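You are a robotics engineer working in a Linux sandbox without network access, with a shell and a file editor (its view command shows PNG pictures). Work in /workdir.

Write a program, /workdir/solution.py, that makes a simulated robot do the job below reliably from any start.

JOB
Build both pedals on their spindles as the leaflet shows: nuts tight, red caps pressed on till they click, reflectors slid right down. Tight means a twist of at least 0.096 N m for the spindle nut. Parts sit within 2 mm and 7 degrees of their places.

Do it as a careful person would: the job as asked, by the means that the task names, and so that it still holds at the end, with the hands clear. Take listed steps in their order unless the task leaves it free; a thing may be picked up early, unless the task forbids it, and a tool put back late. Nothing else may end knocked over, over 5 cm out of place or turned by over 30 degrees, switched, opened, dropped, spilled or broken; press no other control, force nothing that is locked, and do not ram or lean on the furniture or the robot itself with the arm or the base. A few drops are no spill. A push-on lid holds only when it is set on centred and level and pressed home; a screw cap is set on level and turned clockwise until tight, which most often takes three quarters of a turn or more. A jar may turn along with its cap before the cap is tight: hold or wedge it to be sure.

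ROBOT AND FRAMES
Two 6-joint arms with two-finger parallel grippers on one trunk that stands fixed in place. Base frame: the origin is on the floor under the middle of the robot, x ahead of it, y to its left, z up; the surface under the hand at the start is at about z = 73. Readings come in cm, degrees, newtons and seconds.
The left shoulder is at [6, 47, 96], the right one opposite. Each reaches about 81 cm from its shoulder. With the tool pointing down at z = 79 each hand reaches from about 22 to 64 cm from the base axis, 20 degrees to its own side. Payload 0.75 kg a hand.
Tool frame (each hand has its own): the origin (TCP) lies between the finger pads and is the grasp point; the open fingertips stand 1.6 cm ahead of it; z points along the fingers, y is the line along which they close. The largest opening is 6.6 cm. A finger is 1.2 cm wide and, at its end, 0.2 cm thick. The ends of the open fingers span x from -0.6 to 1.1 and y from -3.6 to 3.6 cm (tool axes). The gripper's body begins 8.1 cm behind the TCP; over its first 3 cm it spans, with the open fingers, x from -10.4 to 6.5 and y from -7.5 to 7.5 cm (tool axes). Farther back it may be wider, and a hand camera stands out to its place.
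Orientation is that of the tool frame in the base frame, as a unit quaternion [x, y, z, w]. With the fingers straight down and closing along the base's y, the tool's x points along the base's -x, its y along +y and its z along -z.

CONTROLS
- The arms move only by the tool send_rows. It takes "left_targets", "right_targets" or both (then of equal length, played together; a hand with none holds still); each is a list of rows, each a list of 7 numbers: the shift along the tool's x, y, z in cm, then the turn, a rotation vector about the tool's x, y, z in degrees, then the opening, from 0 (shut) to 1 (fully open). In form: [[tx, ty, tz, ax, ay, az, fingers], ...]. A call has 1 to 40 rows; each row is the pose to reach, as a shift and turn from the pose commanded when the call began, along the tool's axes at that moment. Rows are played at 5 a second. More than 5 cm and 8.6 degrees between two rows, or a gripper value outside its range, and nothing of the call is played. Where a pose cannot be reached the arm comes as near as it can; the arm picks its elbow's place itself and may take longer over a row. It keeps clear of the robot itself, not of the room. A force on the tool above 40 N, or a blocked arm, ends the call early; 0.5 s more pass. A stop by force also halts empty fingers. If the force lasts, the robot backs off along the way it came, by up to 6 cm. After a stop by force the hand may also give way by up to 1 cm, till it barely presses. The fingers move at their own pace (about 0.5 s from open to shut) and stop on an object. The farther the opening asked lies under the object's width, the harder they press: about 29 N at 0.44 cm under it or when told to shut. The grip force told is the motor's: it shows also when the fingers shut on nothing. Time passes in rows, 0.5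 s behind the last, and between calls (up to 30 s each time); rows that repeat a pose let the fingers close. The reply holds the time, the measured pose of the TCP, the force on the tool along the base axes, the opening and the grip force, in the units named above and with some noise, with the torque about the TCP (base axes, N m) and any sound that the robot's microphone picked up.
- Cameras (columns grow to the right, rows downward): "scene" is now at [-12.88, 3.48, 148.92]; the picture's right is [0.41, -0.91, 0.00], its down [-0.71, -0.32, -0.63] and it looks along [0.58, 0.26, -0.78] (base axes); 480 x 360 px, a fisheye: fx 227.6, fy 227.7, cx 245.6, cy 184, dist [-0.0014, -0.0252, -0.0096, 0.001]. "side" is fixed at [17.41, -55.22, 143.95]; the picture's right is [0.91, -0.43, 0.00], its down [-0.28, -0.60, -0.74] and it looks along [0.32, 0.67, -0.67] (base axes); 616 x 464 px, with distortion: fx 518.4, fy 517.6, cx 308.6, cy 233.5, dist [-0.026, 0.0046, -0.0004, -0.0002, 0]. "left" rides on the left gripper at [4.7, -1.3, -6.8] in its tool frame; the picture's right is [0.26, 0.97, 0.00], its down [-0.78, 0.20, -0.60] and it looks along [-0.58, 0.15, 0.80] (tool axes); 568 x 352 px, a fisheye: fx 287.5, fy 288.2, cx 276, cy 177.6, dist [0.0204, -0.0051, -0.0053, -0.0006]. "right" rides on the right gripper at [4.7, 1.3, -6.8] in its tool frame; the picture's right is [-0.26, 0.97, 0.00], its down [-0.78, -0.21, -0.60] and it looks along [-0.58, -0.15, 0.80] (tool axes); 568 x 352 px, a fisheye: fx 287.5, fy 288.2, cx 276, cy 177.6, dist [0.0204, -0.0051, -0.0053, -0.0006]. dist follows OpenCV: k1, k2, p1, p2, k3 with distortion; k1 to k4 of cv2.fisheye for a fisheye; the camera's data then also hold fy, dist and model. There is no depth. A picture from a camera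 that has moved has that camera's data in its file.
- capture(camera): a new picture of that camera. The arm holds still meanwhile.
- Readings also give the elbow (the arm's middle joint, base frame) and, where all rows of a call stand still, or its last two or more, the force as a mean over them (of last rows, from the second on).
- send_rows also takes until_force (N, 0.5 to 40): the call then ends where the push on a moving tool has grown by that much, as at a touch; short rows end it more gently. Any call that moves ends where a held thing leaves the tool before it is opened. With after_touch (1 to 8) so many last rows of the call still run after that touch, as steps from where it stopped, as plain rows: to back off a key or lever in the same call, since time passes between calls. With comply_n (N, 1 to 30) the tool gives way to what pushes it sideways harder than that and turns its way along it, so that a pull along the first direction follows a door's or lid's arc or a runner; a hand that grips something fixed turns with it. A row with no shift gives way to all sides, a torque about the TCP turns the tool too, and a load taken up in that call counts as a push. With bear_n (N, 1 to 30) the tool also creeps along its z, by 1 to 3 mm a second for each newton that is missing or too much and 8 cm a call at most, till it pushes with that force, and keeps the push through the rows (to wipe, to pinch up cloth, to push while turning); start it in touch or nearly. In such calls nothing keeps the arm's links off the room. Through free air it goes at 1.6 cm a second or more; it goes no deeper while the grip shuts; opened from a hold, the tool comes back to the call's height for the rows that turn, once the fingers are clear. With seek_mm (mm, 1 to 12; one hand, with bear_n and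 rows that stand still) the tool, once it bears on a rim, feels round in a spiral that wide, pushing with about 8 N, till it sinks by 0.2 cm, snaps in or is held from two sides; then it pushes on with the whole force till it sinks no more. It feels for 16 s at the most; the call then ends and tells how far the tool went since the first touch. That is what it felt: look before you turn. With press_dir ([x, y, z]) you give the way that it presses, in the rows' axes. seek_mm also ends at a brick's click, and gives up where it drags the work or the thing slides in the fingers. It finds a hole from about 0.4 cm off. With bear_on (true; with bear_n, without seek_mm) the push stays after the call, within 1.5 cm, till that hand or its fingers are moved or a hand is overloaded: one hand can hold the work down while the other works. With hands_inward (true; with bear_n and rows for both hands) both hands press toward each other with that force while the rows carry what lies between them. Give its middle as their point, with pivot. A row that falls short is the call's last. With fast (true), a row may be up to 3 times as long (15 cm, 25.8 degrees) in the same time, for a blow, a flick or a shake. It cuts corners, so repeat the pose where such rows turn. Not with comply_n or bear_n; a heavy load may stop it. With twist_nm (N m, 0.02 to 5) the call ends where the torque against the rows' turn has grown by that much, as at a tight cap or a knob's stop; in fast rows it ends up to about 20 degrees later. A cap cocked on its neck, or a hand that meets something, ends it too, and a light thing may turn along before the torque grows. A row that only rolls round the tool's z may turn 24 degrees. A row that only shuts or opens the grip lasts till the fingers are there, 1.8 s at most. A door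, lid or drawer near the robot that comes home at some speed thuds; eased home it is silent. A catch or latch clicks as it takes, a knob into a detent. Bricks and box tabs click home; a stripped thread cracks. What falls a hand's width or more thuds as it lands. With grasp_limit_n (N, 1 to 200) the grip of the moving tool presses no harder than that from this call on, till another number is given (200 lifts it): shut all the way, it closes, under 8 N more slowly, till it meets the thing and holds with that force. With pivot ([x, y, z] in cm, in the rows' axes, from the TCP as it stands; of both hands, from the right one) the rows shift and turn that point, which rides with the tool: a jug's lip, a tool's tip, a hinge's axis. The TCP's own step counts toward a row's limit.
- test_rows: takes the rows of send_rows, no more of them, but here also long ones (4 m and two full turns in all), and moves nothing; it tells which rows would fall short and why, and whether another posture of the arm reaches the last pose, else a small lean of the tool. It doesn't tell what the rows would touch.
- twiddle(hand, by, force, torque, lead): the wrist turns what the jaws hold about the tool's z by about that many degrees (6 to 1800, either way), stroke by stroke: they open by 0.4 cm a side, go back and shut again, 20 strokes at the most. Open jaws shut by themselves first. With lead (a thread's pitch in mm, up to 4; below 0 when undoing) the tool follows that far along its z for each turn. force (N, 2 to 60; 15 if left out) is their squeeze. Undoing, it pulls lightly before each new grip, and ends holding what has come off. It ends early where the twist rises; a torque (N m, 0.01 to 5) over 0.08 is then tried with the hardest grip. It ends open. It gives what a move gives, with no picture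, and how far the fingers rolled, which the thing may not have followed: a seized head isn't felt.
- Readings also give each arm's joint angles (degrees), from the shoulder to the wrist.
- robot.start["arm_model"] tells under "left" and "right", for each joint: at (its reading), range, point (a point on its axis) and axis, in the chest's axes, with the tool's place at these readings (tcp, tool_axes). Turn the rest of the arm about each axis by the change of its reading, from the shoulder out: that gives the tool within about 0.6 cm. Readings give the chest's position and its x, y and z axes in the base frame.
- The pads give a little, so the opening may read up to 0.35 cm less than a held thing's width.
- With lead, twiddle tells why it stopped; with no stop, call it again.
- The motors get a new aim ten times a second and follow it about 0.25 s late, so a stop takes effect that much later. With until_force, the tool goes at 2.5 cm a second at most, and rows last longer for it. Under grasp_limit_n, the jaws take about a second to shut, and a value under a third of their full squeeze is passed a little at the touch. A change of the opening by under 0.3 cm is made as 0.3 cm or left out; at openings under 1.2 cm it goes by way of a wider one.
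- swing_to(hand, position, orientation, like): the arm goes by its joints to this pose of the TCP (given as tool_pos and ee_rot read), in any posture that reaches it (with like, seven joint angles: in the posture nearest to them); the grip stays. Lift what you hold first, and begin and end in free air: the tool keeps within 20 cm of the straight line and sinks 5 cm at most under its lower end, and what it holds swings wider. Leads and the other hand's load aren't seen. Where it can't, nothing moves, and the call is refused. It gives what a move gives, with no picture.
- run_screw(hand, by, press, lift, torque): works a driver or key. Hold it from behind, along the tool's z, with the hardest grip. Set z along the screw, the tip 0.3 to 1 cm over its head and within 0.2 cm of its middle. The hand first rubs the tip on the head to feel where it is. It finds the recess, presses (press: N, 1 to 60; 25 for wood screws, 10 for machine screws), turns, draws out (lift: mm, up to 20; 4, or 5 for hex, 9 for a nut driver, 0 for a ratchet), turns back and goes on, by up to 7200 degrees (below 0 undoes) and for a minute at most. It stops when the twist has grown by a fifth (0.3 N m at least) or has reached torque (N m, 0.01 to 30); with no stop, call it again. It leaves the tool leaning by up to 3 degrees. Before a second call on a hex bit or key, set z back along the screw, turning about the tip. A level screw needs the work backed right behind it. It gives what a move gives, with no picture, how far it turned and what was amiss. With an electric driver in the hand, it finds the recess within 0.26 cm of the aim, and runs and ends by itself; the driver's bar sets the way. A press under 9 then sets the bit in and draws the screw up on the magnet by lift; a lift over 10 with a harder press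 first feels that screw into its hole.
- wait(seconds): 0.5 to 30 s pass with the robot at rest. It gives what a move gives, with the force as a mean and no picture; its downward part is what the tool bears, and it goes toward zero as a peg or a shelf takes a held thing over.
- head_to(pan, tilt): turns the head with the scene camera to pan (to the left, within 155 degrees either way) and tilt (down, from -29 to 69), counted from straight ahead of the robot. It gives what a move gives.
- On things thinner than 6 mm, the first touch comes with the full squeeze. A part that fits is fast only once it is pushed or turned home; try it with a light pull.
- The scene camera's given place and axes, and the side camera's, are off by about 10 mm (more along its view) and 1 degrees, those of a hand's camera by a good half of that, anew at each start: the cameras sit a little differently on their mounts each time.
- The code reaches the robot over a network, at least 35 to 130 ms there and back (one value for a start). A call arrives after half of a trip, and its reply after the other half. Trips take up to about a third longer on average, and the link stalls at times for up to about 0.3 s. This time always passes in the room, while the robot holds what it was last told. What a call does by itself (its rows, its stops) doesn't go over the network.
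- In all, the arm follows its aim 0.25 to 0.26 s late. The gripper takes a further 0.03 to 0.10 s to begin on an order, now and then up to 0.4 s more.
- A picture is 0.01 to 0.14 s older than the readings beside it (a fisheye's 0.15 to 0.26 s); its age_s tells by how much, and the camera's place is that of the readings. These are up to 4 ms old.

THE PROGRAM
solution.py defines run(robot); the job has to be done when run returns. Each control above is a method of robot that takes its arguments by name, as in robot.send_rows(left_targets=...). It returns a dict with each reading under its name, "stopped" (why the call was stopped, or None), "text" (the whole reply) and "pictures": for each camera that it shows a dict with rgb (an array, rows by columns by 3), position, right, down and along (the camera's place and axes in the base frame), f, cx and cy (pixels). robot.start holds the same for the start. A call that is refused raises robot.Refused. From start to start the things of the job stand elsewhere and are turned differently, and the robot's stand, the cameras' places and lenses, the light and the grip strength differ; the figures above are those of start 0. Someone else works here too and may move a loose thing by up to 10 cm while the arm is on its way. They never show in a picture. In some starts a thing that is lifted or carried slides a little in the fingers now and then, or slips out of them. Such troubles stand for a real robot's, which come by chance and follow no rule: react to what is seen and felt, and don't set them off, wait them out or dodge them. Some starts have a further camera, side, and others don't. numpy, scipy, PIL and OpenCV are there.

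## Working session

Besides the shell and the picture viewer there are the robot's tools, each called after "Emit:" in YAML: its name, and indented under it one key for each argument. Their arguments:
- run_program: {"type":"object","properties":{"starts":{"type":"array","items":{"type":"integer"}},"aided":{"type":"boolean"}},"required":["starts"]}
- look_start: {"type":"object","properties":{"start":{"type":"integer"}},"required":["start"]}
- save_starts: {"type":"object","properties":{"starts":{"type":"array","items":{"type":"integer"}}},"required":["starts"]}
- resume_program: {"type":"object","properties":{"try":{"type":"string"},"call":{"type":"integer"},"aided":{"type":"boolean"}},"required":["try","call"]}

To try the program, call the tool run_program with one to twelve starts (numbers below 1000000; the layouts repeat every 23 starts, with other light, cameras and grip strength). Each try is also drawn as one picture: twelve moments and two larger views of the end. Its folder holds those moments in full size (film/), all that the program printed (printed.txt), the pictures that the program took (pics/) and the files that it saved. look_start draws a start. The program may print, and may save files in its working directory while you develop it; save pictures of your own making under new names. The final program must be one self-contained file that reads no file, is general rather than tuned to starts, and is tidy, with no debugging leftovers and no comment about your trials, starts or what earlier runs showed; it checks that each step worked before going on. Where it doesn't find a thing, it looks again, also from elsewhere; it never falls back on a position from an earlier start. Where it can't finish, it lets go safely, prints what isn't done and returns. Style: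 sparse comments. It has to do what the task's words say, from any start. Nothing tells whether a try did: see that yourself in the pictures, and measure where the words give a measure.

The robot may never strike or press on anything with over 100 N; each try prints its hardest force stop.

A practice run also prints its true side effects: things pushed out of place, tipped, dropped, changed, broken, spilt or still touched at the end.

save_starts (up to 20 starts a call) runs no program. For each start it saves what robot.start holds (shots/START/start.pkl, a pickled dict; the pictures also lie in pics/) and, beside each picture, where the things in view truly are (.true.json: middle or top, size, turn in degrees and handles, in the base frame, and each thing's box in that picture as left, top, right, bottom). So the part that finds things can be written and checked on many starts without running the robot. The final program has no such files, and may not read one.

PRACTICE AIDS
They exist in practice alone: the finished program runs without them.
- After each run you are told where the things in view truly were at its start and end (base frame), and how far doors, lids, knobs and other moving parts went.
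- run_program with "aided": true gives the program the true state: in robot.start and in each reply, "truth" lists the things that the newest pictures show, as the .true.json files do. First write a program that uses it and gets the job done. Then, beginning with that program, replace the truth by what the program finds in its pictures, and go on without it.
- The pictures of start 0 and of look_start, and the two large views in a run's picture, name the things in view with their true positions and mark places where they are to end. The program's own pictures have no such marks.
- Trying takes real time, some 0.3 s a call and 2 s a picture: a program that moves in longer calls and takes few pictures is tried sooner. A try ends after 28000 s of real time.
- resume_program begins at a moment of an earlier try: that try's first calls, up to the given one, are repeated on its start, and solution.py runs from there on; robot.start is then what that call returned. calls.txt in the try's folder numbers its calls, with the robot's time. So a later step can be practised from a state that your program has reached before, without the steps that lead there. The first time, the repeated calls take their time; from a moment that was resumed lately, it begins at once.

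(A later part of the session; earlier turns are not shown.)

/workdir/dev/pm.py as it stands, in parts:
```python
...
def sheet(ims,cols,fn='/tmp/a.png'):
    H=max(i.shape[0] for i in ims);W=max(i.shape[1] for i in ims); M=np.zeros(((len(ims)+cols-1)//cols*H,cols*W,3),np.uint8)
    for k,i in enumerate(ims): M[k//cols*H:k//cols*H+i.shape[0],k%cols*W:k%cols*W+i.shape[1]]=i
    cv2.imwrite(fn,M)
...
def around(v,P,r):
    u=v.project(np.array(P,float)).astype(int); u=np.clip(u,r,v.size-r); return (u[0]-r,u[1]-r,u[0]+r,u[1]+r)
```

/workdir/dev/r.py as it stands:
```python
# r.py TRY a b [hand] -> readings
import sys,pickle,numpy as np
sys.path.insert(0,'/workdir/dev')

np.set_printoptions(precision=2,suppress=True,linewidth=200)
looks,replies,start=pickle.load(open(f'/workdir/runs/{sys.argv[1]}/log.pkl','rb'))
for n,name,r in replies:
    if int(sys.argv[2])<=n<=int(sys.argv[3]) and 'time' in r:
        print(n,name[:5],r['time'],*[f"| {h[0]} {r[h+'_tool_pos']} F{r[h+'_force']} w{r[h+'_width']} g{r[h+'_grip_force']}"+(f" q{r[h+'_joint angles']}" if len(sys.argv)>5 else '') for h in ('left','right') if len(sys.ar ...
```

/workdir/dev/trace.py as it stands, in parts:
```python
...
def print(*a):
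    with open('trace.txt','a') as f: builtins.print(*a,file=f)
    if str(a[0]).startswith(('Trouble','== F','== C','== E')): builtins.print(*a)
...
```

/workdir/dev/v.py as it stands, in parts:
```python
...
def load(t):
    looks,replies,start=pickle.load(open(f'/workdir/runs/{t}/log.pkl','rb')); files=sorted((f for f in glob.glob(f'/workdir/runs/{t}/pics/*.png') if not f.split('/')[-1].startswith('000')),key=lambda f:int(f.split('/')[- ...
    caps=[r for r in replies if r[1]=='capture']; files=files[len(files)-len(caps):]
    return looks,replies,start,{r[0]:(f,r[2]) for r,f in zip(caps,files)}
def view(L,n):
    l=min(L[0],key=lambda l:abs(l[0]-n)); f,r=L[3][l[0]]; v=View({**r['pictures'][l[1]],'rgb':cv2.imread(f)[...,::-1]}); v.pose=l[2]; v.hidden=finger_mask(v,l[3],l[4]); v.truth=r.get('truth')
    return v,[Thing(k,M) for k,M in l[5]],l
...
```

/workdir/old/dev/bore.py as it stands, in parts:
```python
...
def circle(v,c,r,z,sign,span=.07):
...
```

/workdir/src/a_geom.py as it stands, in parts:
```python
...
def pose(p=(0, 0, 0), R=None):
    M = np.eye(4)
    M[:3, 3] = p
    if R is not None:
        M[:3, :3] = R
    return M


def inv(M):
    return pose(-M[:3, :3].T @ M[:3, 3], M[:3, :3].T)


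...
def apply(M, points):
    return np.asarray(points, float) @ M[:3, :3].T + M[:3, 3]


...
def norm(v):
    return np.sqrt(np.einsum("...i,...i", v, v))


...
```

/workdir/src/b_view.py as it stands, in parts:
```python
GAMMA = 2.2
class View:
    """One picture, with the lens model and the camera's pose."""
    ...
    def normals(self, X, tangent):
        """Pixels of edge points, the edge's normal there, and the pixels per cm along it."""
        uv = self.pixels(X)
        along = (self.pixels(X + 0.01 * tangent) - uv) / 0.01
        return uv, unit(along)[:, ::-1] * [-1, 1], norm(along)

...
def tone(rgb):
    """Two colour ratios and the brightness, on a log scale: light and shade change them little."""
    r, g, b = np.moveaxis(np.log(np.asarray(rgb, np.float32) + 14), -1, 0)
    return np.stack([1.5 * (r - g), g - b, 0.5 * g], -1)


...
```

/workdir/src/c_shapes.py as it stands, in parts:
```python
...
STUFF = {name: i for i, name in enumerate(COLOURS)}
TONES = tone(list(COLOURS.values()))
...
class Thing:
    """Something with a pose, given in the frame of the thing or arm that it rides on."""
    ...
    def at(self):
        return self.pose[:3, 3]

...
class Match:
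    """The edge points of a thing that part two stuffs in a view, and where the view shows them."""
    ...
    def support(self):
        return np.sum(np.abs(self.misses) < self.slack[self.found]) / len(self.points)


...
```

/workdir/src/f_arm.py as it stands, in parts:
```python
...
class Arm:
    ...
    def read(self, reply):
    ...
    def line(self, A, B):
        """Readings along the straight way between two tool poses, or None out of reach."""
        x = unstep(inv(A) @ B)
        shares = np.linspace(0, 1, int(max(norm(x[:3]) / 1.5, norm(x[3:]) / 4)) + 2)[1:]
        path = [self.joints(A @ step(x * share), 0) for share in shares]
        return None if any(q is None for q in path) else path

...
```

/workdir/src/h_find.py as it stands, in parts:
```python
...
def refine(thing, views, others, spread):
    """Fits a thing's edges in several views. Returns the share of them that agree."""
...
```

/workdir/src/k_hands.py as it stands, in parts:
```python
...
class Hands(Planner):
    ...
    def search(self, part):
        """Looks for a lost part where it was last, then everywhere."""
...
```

View /tmp/a.png

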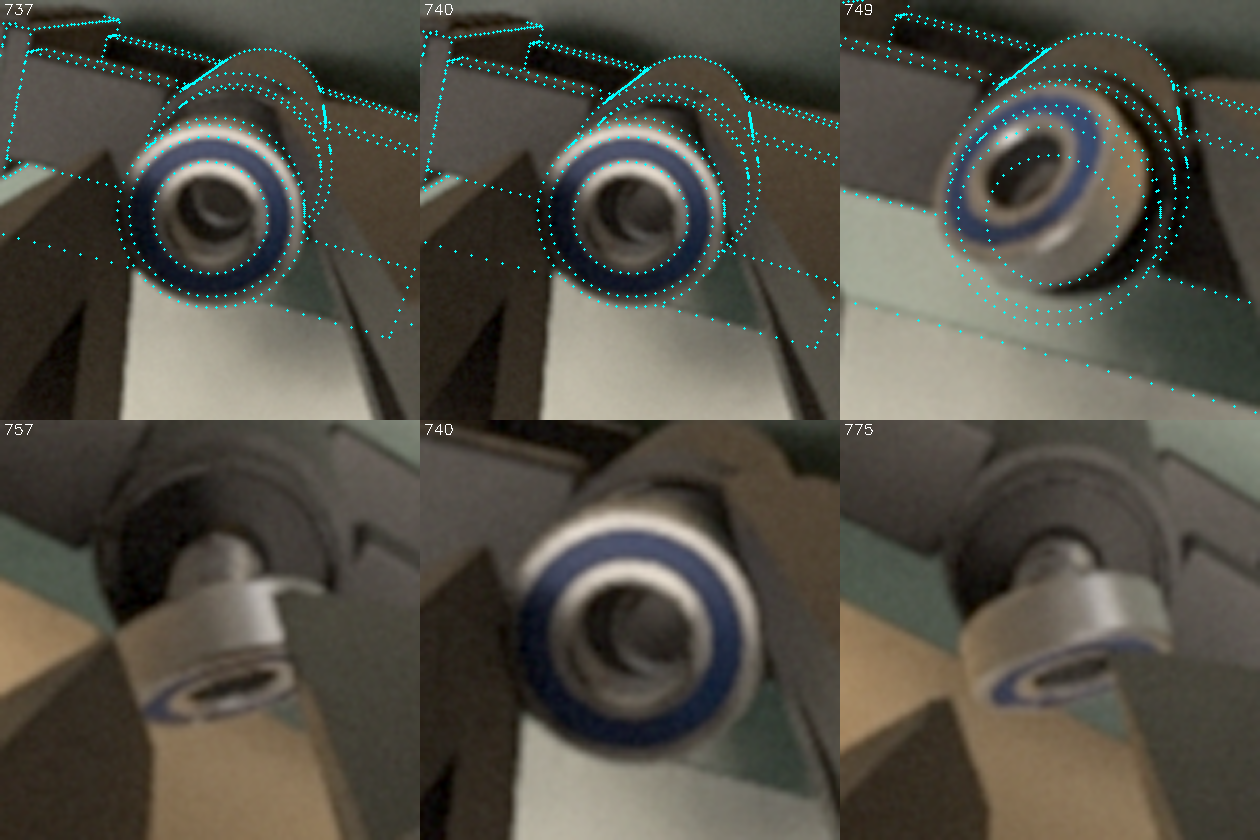

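```bash
cd /workdir; for r in runs/04[457]_*; do for k in 5 6; do echo -n "$(basename $r) $k: "; awk "/^== $k /,/approach/" $r/trace.txt | grep -a "sink\|look" | tail -2 | sed -e 's/F\[.*//' -e 's/.*look . b[^ ]* h[^ ]* //' -e 's/LOW.*//' | tr '\n' ' ' | cut -c1-150; echo; done; done
```

```text
044_start9 5: 
044_start9 6: 
045_start0 5: 344   sink 0.01 off[0 0] at[0.02 0.06]  1.00 bea[-0.    6.26 10.48] t[-0.  1.] y80 [err[ 0.   0.1 -0.2] T3 z10.6 Y-98] 

045_start0 6: 420   sink 0.10 off[0 0] at[-0.01  0.06]  0.80 bea[-0.01 -6.22 10.48] t[-0. -0.] y70 [err[-0.1 -0.  -0.2] T2 z10.6 Y-111] 

045_start18 5: 382   sink 0.02 off[0 0] at[-0.02 -0.  ]  0.93 bea[-0.02  6.19 10.55] t[-0. -0.] y30 [err[-0.   0.1 -0.1] T0 z10.7 Y-150] 

045_start18 6: 457   sink 0.02 off[0 0] at[0.07 0.01]  0.88 bea[-0.03 -6.22 10.56] t[-0. -0.] y60 [err[ 0.1  0.1 -0.1] T0 z10.7 Y-119] 

045_start2 5: 401   sink 0.14 off[0 0] at[-0.06 -0.03]  0.71 bea[-0.    6.16 10.45] t[-0. -0.] y70 [err[-0.1  0.1 -0.1] T4 z10.5 Y-111] 

045_start2 6: 469   sink -0.05 off[0 0] at[-0.01 -0.01]  0.96 bea[ 0.01 -6.19 10.44] t[0. 0.] y100 [err[-0.1  0.  -0.3] T1 z10.6 Y-82] 

045_start20 5: 359   sink 0.13 off[0 0] at[ 0.06 -0.05]  0.63 bea[ 0.03  6.18 10.34] t[ 0. -0.] y70 [err[-0.1 -0.  -0.3] T8 z10.5 Y-112] 

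045_start20 6: 422   sink 0.10 off[0 0] at[-0.05 -0.03]  0.87 bea[-0.03 -6.22 10.47] t[-0. -0.] y100 [err[-0.  -0.1 -0.1] T2 z10.6 Y-81] 

045_start4 5: 533   sink 0.01 off[0 0] at[-0.08  0.03]  0.74 bea[ 0.    6.24 10.55] t[-0.  0.] y70 [err[ 0.   0.  -0.2] T1 z10.6 Y-109] 

045_start4 6: 607   sink 0.11 off[0 0] at[0.02 0.02]  0.84 bea[ 0.01 -6.24 10.37] t[ 0. -0.] y100 [err[-0.1 -0.  -0.2] T4 z10.5 Y-80] 

045_start7 5: 447   sink 0.09 off[0 0] at[ 0.03 -0.13]  0.91 bea[ 0.    6.13 10.4 ] t[ 0. -1.] y80 [err[ 0.   0.  -0.3] T7 z10.5 Y-99] 

045_start7 6: 518   sink 0.10 off[0 0] at[-0.09 -0.1 ]  0.84 bea[-0.   -6.23 10.57] t[-0. -0.] y70 [err[-0. -0. -0.] T4 z10.5 Y-112] 

047_start0 5: 355   sink -0.01 off[0 0] at[-0.08  0.07]  1.00 bea[-0.04  6.24 10.45] t[-1.  1.] y80 [err[-0.  -0.1 -0.2] T5 z10.5 Y-100] 

047_start0 6: 432   sink 0.11 off[0 0] at[0.05 0.04]  0.68 bea[ 0.01 -6.21 10.39] t[ 0. -0.] y70 [err[-0.1 -0.  -0.2] T6 z10.5 Y-111] 

047_start11 5: 617   sink -0.02 off[0 0] at[-0.02  0.01]  0.71 bea[-0.01  6.23 10.56] t[-0.  0.] y110 [err[-0.1 -0.1 -0.1] T1 z10.6 Y-70] 

047_start11 6: 692   sink 0.07 off[0 0] at[ 0.11 -0.13]  0.84 bea[ 0.14 -6.31  9.54] t[ 1. -1.] y100 [err[-0.1 -0.  -1. ] T39 z9.8 Y-86]  

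047_start14 5: 432   sink -0.05 off[0 0] at[-0.   -0.05]  1.00 bea[-0.02  6.21 10.51] t[-0.  0.] y80 [err[ 0.  -0.  -0.1] T1 z10.6 Y-96] 

047_start14 6: 496   sink -0.05 off[0 0] at[-0.03 -0.06]  1.00 bea[-0.01 -6.19 10.51] t[0. 0.] y160 [err[-0.1 -0.1 -0.2] T3 z10.6 Y-15] 

047_start18 5: 417   sink 0.02 off[0 0] at[-0.09  0.1 ]  0.94 bea[-0.06  6.24 10.68] t[-1.  0.] y30 [err[ 0.  -0.1 -0. ] T1 z10.7 Y-149] 

047_start18 6: 501   sink -0.08 off[0 0] at[ 0.03 -0.02]  1.00 bea[-0.02 -6.22 10.49] t[-0. -0.] y100 [err[-0.  -0.  -0.2] T0 z10.7 Y-78] 

047_start19 5: 354   sink -0.12 off[0 0] at[-0.1   0.06]  0.91 bea[-0.09  6.17 10.62] t[-1.  0.] y70 [err[-0.  -0.  -0.1] T1 z10.7 Y-108] 

047_start19 6: 428   sink -0.09 off[0 0] at[0.01 0.02]  0.88 bea[-0.05 -6.2  10.6 ] t[-1. -0.] y70 [err[-0.  -0.  -0.1] T1 z10.7 Y-108]  

047_start3 5: 671   sink 0.07 off[0 0] at[ 0.06 -0.07]  0.91 bea[ 0.03  6.16 10.4 ] t[ 0. -0.] y40 [err[-0.1  0.1 -0.2] T6 z10.5 Y-141] 

047_start3 6: 745   sink 0.13 off[0 0] at[0.09 0.06]  0.10 bea[ 0.  -6.2 10.6] t[ 0. -0.] y70 [err[-0.2 -0.2  0.2] T51 z9.6 Y-102] 
```

```bash
cd /workdir; grep -a -B7 -A4 "Trouble" runs/047_start18/trace.txt | cut -c1-200; echo; grep -a -B5 -A5 "Trouble" runs/047_start14/trace.txt | cut -c1-260; echo; awk '/^== 5 /,/^== 6 /' runs/047_start11/trace.txt | cut -c1-170 | grep -v "    push" | head -50
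```

```text
778   look l b0.97 h0.54 - nut[ 0.02 -6.2   9.81] t[-0.  0.] y-30 [err[0.  0.  0.1] T0 z9.8 Y122]
778   recover ['cap[ -7.21 -17.7   -1.22] t[-0.  0.] y-2 [err[-0.2 -0.1 -0. ] T0 z-1.2 Y147]', 'cap[-2.16 26.56 -0.01] t[0. 0.] y-3 [err[-0.2 -0.  -0. ] T0 z0.0 Y-170]']
778 pick ('cap[-2.16 26.56 -0.01] t[0. 0.] y-3', 'left', 'tilt 10 az -50 flip 1 open 4.4')
782   look l b0.96 h0.33 0.92 cap[-2.17 26.56 -0.02] t[0. 0.] y-3 [err[-0.2 -0.  -0. ] T0 z0.0 Y-170] LOW:holder0.33
785   look l b0.81 h- 0.96 cap[-2.17 26.56 -0.02] t[0. 0.] y-3 [err[-0.2 -0.  -0. ] T0 z0.0 Y-170]
791   look l b0.89 h- 1.00 cap[-2.17 26.56 -0.02] t[0. 0.] y-3 [err[-0.2 -0.  -0. ] T0 z0.0 Y-170]
793 lose cap
Trouble: the grip on a cap is not right
801   look l b0.92 h0.68 - cap[-2.18 26.56 -0.02] t[0. 0.] y-3 [err[-0.2 -0.  -0. ] T0 z0.0 Y-170]
804   look l b0.93 h- - cap[-2.18 26.56 -0.02] t[0. 0.] y-3 [err[-0.2 -0.  -0. ] T0 z0.0 Y-170]
804   recover ['cap[ -7.21 -17.7   -1.22] t[-0.  0.] y-2 [err[-0.2 -0.1 -0. ] T0 z-1.2 Y147]', 'cap[-2.16 26.56 -0.02] t[-0.  0.] y-3 [err[-0.2 -0.  -0. ] T0 z0.0 Y-170]']
804 lose cap

100   look r b0.99 h- 0.95 bod[-23.6  -30.53  -1.2 ] t[ 0. -0.] y-119 [err[-0.  -0.1  0. ] T0 z-1.2 Y60]
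100 pick ('nut[-9.96 16.56  0.01] t[ 0. -0.] y0', 'left', 'tilt 5 az -200 flip 1 open 3.6')
108 lose nut
108   recover ['bod[ 1.87 21.74  0.01] t[-0.  0.] y100 [err[-0.  -0.1  0. ] T0 z0.0 Y100]', 'bod[-23.61 -30.52  -1.2 ] t[ 0. -0.] y-119 [err[-0.  -0.1  0. ] T0 z-1.2 Y60]', 'cap[-20.11 -19.34  -1.19] t[-0. -0.] y0 [err[-0. -0.  0.] T0 z-1.2 Y-9]', 'cap[-22.15 
108   look l b1.00 h- 0.00 nut[-9.96 16.56  0.01] t[ 0. -0.] y0 [err[-5.3 -2.8  0.1] T0 z0.0 Y-10]
Trouble: a nut has been moved
113   look l b0.94 h0.70 - nut[-9.95 16.58  0.01] t[ 0. -0.] y0 [err[-5.2 -2.8  0.1] T0 z0.0 Y-10]
116   look l b0.88 h0.61 - nut[-9.95 16.59  0.01] t[ 0. -0.] y0 [err[-5.2 -2.8  0.1] T0 z0.0 Y-10]
116   recover ['bod[ 1.87 21.8   0.01] t[-0.  0.] y101 [err[-0. -0.  0.] T0 z0.0 Y100]', 'bod[-23.61 -30.5   -1.2 ] t[ 0. -0.] y-119 [err[-0.  -0.1  0. ] T0 z-1.2 Y60]', 'cap[-20.13 -19.31  -1.2 ] t[-0. -0.] y0 [err[-0. -0. -0.] T0 z-1.2 Y-9]', 'cap[-22.12  19
116 take_holder hol[0. 0. 0.] t[-0. -0.] y-0
120   look l b0.97 h0.84 0.84 hol[0. 0. 0.] t[-0. -0.] y-0

== 5 the left bearing call 368 cpu 16
368 pick ('bea[ 9.16 20.41  0.78] t[-0. -0.] y91', 'left', 'tilt 10 az -230 flip 1 open 3.7')
375   look l b0.89 h0.54 1.00 bea[ 9.17 20.42  0.77] t[-0. -0.] y91 [err[-0.2  0.1 -0. ] T0 z0.8 Y-90]
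378   look l b0.97 h0.59 0.97 bea[ 9.17 20.42  0.77] t[-0. -0.] y91 [err[-0.2  0.1 -0. ] T0 z0.8 Y-90]
384   look l b1.00 h0.75 0.91 bea[ 9.17 20.43  0.77] t[-0. -0.] y91 [err[-0.2  0.1 -0. ] T0 z0.8 Y-90]
388   attach 1.76
391   look l b0.93 h0.53 0.54 bea[ 9.17 20.44  3.07] t[-0. -0.] y91 [err[-0.2  0.1 -0. ] T0 z3.1 Y-90] in[0.01 0.01 1.64]
397   look l b0.79 h0.62 0.32 bea[ 0.05  6.18 11.86] t[-0.  0.] y110 [err[-0.  -0.   0.3] T0 z11.6 Y-71] in[0.01 0.01 1.64]
406   look l b0.69 h0.59 0.28 bea[ 0.01  6.18 11.31] t[-0.  0.] y110 [err[-0.1 -0.   0.2] T0 z11.1 Y-71] in[0.01 0.01 1.64]
415   look l b0.73 h0.60 0.33 bea[ 0.01  6.21 11.12] t[-0. -0.] y110 [err[-0.1 -0.1  0.2] T0 z10.9 Y-71] in[0.01 0.01 1.64]
420   sink 0.28 off[0 0] at[ 0.03 -0.05] F[-6.8  6.6  3.1]
427   sink 0.26 off[0 0] at[ 0.05 -0.05] F[-7.  9.  4.]
431   look l b0.75 h0.63 0.31 bea[ 0.12  6.13 11.3 ] t[-1.  0.] y110 [err[-0.1 -0.1  0.2] T0 z11.1 Y-71] in[0.01 0.01 1.64]
436   sink 0.41 off[0.08 0.  ] at[ 0.23 -0.12] F[ 4.5 -5.8  8.4]
447   sink 0.24 off[-0.08  0.  ] at[-0.03 -0.06] F[-2.9  3.1  4.9]
457   sink 0.22 off[0.04 0.07] at[ 0.   -0.06] F[-0.6 -1.4  8. ]
467   sink 0.28 off[-0.04 -0.07] at[-0.01 -0.12] F[-2.6  3.8  5.3]
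471   look l b0.75 h0.59 0.28 bea[ 0.05  6.35 11.06] t[-1. -0.] y110 [err[-0.   0.   0.3] T1 z10.8 Y-71] in[0.01 0.01 1.64]
479   sink 0.27 off[-0.04  0.07] at[-0.02 -0.06] F[-2.2  1.4  3. ]
489   sink 0.26 off[ 0.04 -0.07] at[ 0.01 -0.14] F[-4.6  3.1  7.2]
500   sink 0.40 off[0.13 0.07] at[0.18 0.02] F[-1.1  1.   4. ]
510   sink 0.26 off[-0.13 -0.08] at[-0.09 -0.1 ] F[-3.4  4.3  6.5]
515   look l b0.71 h0.58 0.26 bea[ 0.09  6.16 11.52] t[-0.  1.] y110 [err[0.  0.1 0.2] T1 z11.3 Y-71] in[0.01 0.01 1.64]
526   sink 0.27 off[0.   0.15] at[0.02 0.04] F[-2.1 -0.2  4.6]
532   sink 0.40 off[-0.   -0.15] at[ 0.06 -0.21] F[-6.2  8.1  1.4]
545   sink 0.28 off[-0.13  0.07] at[-0.07  0.03] F[ 0.2 -0.3  7.7]
556   sink 0.29 off[ 0.13 -0.08] at[ 0.06 -0.03] F[-4.3  3.4  8. ]
561   look l b0.73 h0.62 0.25 bea[-0.03  6.23 11.24] t[0. 0.] y110 [err[-0.1 -0.1  0.2] T1 z11.0 Y-71] in[0.01 0.01 1.64] LOW:nut0.41
Trouble: a bearing does not go down
567   look l b0.94 h- 0.94 bea[-8.11 23.67  1.22] t[ 1. -0.] y-58 [err[-0.2 -0.1 -0.1] T1 z1.3 Y121] in[-0.04  0.01  1.87]
571   sink -0.09 off[0 0] at[ 0.06 -0.13] F[-3.   0.8  9. ]
575   look l b0.92 h- 1.00 bea[-8.12 23.59 -1.21] t[ 0. -0.] y-58 [err[-0.2 -0.1 -0. ] T0 z-1.2 Y121]
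576 pick ('bea[-8.12 23.59 -1.21] t[ 0. -0.] y-58', 'left', 'tilt 10 az -20 flip 1 open 3.7')
580   look l b0.95 h- 1.00 bea[-8.12 23.59 -1.21] t[ 0. -0.] y-58 [err[-0.2 -0.1 -0. ] T0 z-1.2 Y121]
583   look l b0.93 h- 1.00 bea[-8.12 23.6  -1.22] t[ 0. -0.] y-58 [err[-0.2 -0.1 -0. ] T0 z-1.2 Y121]
589   look l b0.87 h- 0.97 bea[-8.11 23.59 -1.23] t[ 0. -0.] y-58 [err[-0.2 -0.1 -0. ] T0 z-1.2 Y121]
592   attach 1.76
595   look l b0.97 h- 0.93 bea[-8.02 23.52  1.44] t[0. 0.] y-58 [err[-0.1 -0.  -0.1] T0 z1.5 Y121] in[0.06 0.01 1.78]
601   look l b0.73 h0.64 0.41 bea[-0.1   6.19 11.7 ] t[0. 0.] y110 [err[-0.1 -0.1 -0.1] T1 z11.7 Y-71] in[0.06 0.01 1.78]
611   look l b0.72 h0.65 0.48 bea[-0.04  6.07 11.12] t[0. 1.] y110 [err[-0.1 -0.  -0.1] T1 z11.2 Y-71] in[0.05 0.01 1.8 ]
613   look l b0.64 h0.64 0.49 bea[ 0.03  6.18 11.11] t[0. 0.] y110 [err[-0.1 -0.1 -0.1] T1 z11.2 Y-70] in[0.04 0.01 1.81]
617   sink -0.02 off[0 0] at[-0.02  0.01] F[-8.   8.4  0.8]
621   look l b0.72 h0.73 0.71 bea[-0.01  6.23 10.56] t[-0.  0.] y110 [err[-0.1 -0.1 -0.1] T1 z10.6 Y-70]
621 approach bea[-0.01  6.23 10.56] t[-0.  0.] y110
626   look l b0.87 h0.89 0.71 bea[ 0.04  6.22 10.69] t[0. 0.] y110 [err[-0.1 -0.1 -0. ] T1 z10.6 Y-70]
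629   look l b0.88 h0.87 0.70 bea[ 0.04  6.23 10.68] t[ 0. -0.] y110 [err[-0.1 -0.1 -0. ] T1 z10.6 Y-70]
649    # send_rows ['stopped in row 7 (left hand): the force on the tool passed its limit at 40 N (the readings are from after the ']
653   look l b0.85 h0.84 0.92 bea[0.02 6.21 9.16] t[-0. -0.] y110 [err[ 0.  0. -0.] T0 z9.2 Y-70]
== 6 the right bearing call 653 cpu 22
```

```bash
cd /workdir/dev; export OMP_NUM_THREADS=1; python r.py 047_start18 789 795 l; grep -a "attach" ../runs/04[57]_*/trace.txt | awk '$3>2.0 && $3<2.9{printf "%s ",$3}'; echo; python v.py 047_start11 391:bea:45 397:bea:45 406:bea:45 601:bea:45 611:bea:45 611:bea:45:raw
```

```text
789 send_ 1245.1 | l [42.34, 26.49, 77.23] F[-2.5, 1.4, 2.3] w4.43 g0.0
790 send_ 1245.9 | l [42.34, 26.49, 77.23] F[-1.6, 1.2, -1.5] w4.43 g0.0
792 send_ 1247.8 | l [42.29, 26.51, 76.77] F[-4.7, 3.7, 2.2] w4.43 g0.0
793 send_ 1249.1 | l [42.34, 26.46, 76.81] F[1.6, -1.5, -1.5] w2.85 g0.0
794 send_ 1250.5 | l [42.34, 26.44, 76.81] F[-2.7, 0.6, -0.2] w2.58 g12.5
795 send_ 1251.7 | l [42.36, 26.42, 76.83] F[-1.7, 0.6, -1.3] w3.78 g0.0
2.4 2.4 2.56 2.58 2.56 2.4 2.4 2.59 2.58 2.4 2.4 2.58 2.58 2.4 2.42 2.59 2.58 2.41 2.39 2.41 2.58 2.55 2.39 2.42 2.56 2.56 2.4 2.4 2.56 2.58 2.56 2.4 2.4 2.4 2.4 2.4 2.4 2.55 2.58 2.58 2.38 2.4 2.58 2.58 2.38 2.41 2.56 2.56 2.59 2.4 2.42 2.42 2.4 
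```

View /tmp/a.png

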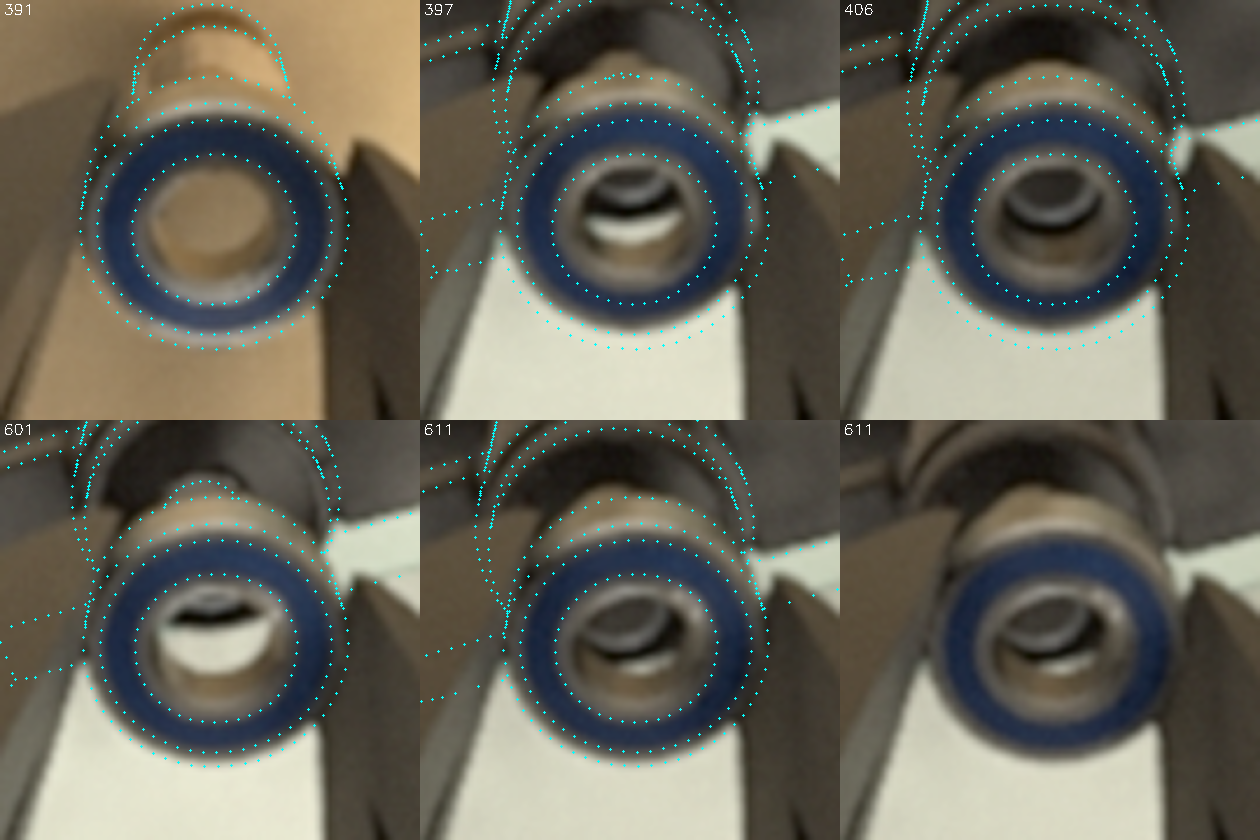

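```bash
cd /workdir/dev; export OMP_NUM_THREADS=1; cat lib.py; cat > mm.py <<'E'
# mm.py TRY:call:kind ...  edge misses of one thing
from v import *
ims=[];C={}
for a in sys.argv[1:]:
    t,n,k=a.split(':'); L=C.setdefault(t,None) or load(t); C[t]=L; v,T,l=view(L,int(n))
    th=min((x for x in T if x.kind.startswith(k)),key=lambda x:norm(x.middle-v.pose[:3,3]))
    m=Match(v,th,T); m.search(3); x0,y0,x1,y1=around(v,th.middle,int(1.4*th.model.radius*v.f[0]/norm(th.middle-v.pose[:3,3]))); s=420/max(x1-x0,y1-y0)
    im=cv2.resize((255*(v.rgb[y0:y1,x0:x1,::-1]/255.)**.7).astype(np.uint8),None,fx=s,fy=s,interpolation=cv2.INTER_CUBIC)
    M=inv(v.pose)@th.pose; uv,nn,_=v.normals(apply(M,m.points),m.tangents@M[:3,:3].T); e=np.zeros(len(uv)); e[m.found]=m.misses
    for p,d,f,q,sl in zip(uv,nn,m.found,e,m.slack):
        A=tuple(((p+.5-[x0,y0])*s).astype(int).tolist()); B=tuple(((p+d*q+.5-[x0,y0])*s).astype(int).tolist())
        cv2.circle(im,A,2,(255,0,0) if not f else (0,255,0) if abs(q)<sl else (0,0,255),-1); cv2.line(im,A,B,(255,255,255))
    cv2.putText(im,'%s %s %.2f'%(t[4:],l[0],m.support()),(3,14),0,.5,(255,255,255)); ims.append(im)
sheet(ims,3)
E
python mm.py 047_start11:391:bea 047_start11:601:bea 047_start11:611:bea 047_start11:674:bea 047_start3:740:bea 047_start11:629:bea
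```

```text
import glob,pickle,sys,time
for _f in sorted(glob.glob('/workdir/src/*.py')): exec(compile(open(_f).read(),_f,'exec'))
np.set_printoptions(precision=3,suppress=True,linewidth=200)
def rpose(r,h): return pose(r[h+'_tool_pos'],Rotation.from_quat(r[h+'_ee_rot']).as_matrix())
```

View /tmp/a.png

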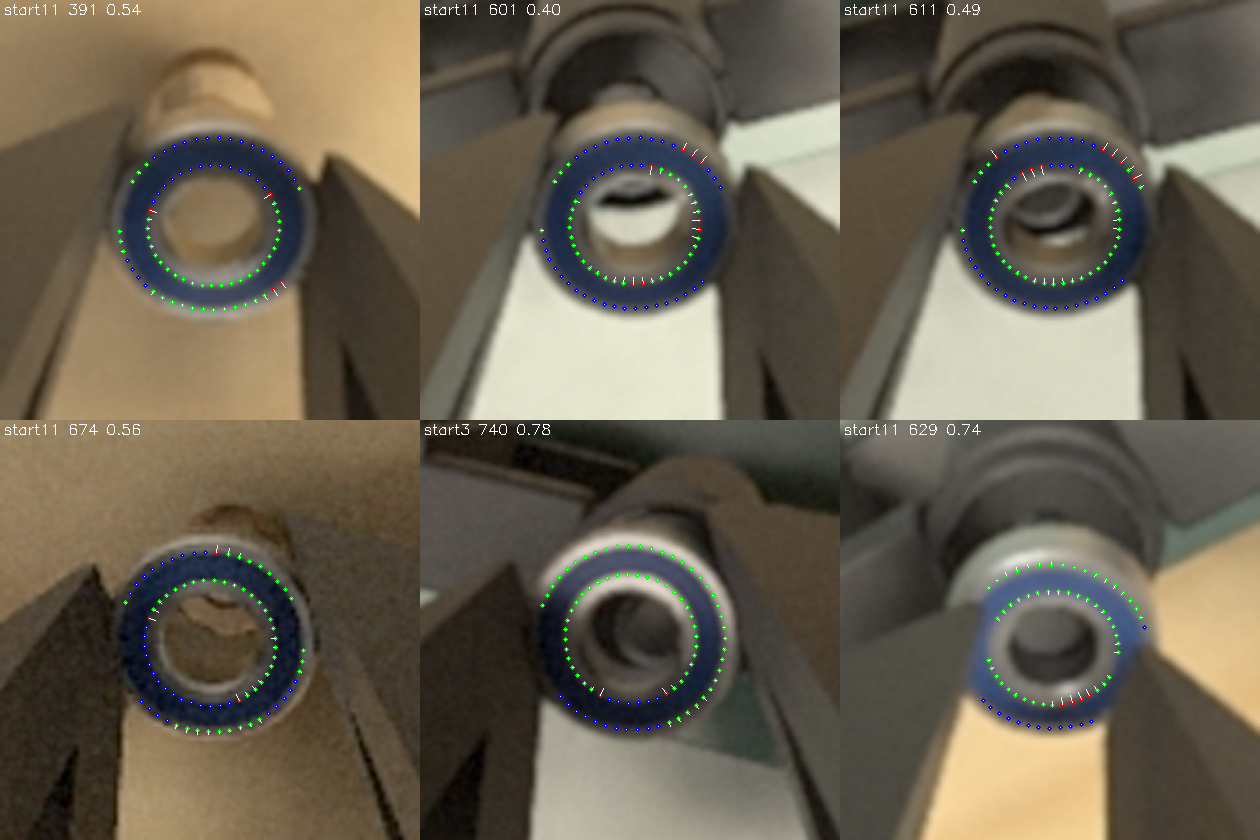

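```bash
cd /workdir/dev; export OMP_NUM_THREADS=1; cat > bb.py <<'E'
# bearing edge variants on logged looks
from v import *
import lib,copy,os
if not os.path.exists('/tmp/bb.pkl'):
    D=[]
    for r in sorted(glob.glob('/workdir/runs/04[57]_start*')):
        t=r.split('/')[-1]; L=load(t); tr=open(r+'/trace.txt').read().split('\n'); grp=0
        for ln in tr:
            if ' attach' in ln: grp+=1
            if ' look ' in ln and ' bea[' in ln:
                v,T,l=view(L,int(ln.split()[0])); th=min((x for x in T if x.kind=='bearing'),key=lambda x:norm(x.middle-v.pose[:3,3]))
                tilt=float(ln.split(' T')[1].split()[0]); v.light=v.tone=None; v.rgb=v.rgb.astype(np.uint8)
                D.append((t,l[0],grp if ' in[' in ln else -1,v.__dict__,[(x.kind,x.state) for x in T],T.index(th),tilt))
    pickle.dump(D,open('/tmp/bb.pkl','wb'))
D=pickle.load(open('/tmp/bb.pkl','rb'))
def mk(d):
    v=View.__new__(View); v.__dict__.update(d); v.rgb=v.rgb.astype(np.float32); v.light=(v.rgb/255)**GAMMA; v.tone=tone(cv2.GaussianBlur(v.rgb,(0,0),.8)); return v
def variant(v,name):
    if name=='old': return
    ch=TONES[STUFF['blue']]-TONES[STUFF['shine']]
    if name[0]=='L':
        lo,hi=map(float,name[1:].split(',')); b=np.clip((-v.tone[...,0]/1.5-v.tone[...,1]-lo)/(hi-lo),0,1)
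        v.tone=(b[...,None]*ch).astype(np.float32); v.light=(b[...,None]*np.ones(3)).astype(np.float32)
    if name[0]=='B':
        k=float(name[1:]); b=np.clip((-v.tone[...,0]/1.5-v.tone[...,1]-.05)/.45,0,1)
        v.tone=(b[...,None]*ch).astype(np.float32); v.light=(np.maximum(v.light[...,2]-k*v.light[...,0],0)[...,None]*np.ones(3)).astype(np.float32)
for name in sys.argv[1:]:
    G={};S=[];bad=[];low=[]
    for t,n,g,d,T,i,tilt in D:
        v=mk(d); variant(v,name); T=[Thing(*x) for x in T]; th=T.pop(i); p0=th.at.copy()
        s=refine(th,[v],T,(.2,.2,.2,.01,.01,.01))
        if tilt>15: bad.append(s); continue
        S.append(s)
        if s<.6: low.append('%s:%d:%.2f'%(t,n,s))
        if g>0: G.setdefault((t,g),[]).append(apply(inv(v.pose),th.at))
    dev=np.vstack([np.diff(np.array(p)[1:],axis=0) for p in G.values() if len(p)>2])
    print(name,'support q',np.quantile(S,[.02,.1,.5]),'tilted max',np.max(bad).round(2),'scatter',np.median(np.abs(dev),0),np.quantile(np.abs(dev),.9,axis=0),low[:5])
E
python bb.py old L0.05,0.5 L0,0.7 L0,0.35 L-0.1,0.6 B1.3 B1.0
```

```text
old support q [0.    0.452 0.854] tilted max 0.93 scatter [0.001 0.002 0.009] [0.011 0.01  0.081] ['045_start2:383:0.55', '045_start2:388:0.57', '045_start2:398:0.60', '045_start2:400:0.60', '045_start2:448:0.45']
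L0.05,0.5 support q [0.    0.    0.905] tilted max 0.85 scatter [0.002 0.002 0.01 ] [0.008 0.008 0.025] ['045_start0:372:0.00', '045_start0:448:0.54', '045_start0:472:0.00', '045_start18:413:0.00', '045_start18:485:0.00']
L0,0.7 support q [0.    0.    0.907] tilted max 0.78 scatter [0.002 0.002 0.011] [0.008 0.008 0.036] ['045_start0:372:0.00', '045_start0:472:0.00', '045_start18:413:0.00', '045_start18:485:0.00', '045_start2:428:0.00']
L0,0.35 support q [0.    0.649 1.   ] tilted max 0.99 scatter [0.001 0.001 0.007] [0.006 0.005 0.022] ['045_start0:448:0.00', '045_start0:472:0.00', '045_start18:485:0.00', '045_start2:428:0.00', '045_start2:496:0.00']
L-0.1,0.6 support q [0. 0. 1.] tilted max 0.89 scatter [0.001 0.001 0.007] [0.005 0.005 0.021] ['045_start0:372:0.00', '045_start0:472:0.00', '045_start18:413:0.00', '045_start18:485:0.00', '045_start2:428:0.00']
B1.3 support q [0.    0.    0.936] tilted max 0.76 scatter [0.002 0.002 0.014] [0.007 0.007 0.033] ['045_start0:372:0.00', '045_start0:472:0.00', '045_start18:413:0.00', '045_start18:485:0.00', '045_start2:428:0.00']
B1.0 support q [0.    0.638 1.   ] tilted max 0.87 scatter [0.002 0.003 0.018] [0.008 0.008 0.047] ['045_start0:472:0.00', '045_start18:485:0.00', '045_start2:428:0.00', '045_start2:496:0.00', '045_start2:501:0.00']
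```

```bash
cd /workdir/dev; export OMP_NUM_THREADS=1; python mm.py 045_start0:372:bea 045_start0:448:bea 045_start0:472:bea 045_start18:413:bea 045_start18:485:bea 045_start2:428:bea
```

```text
(no output)
```

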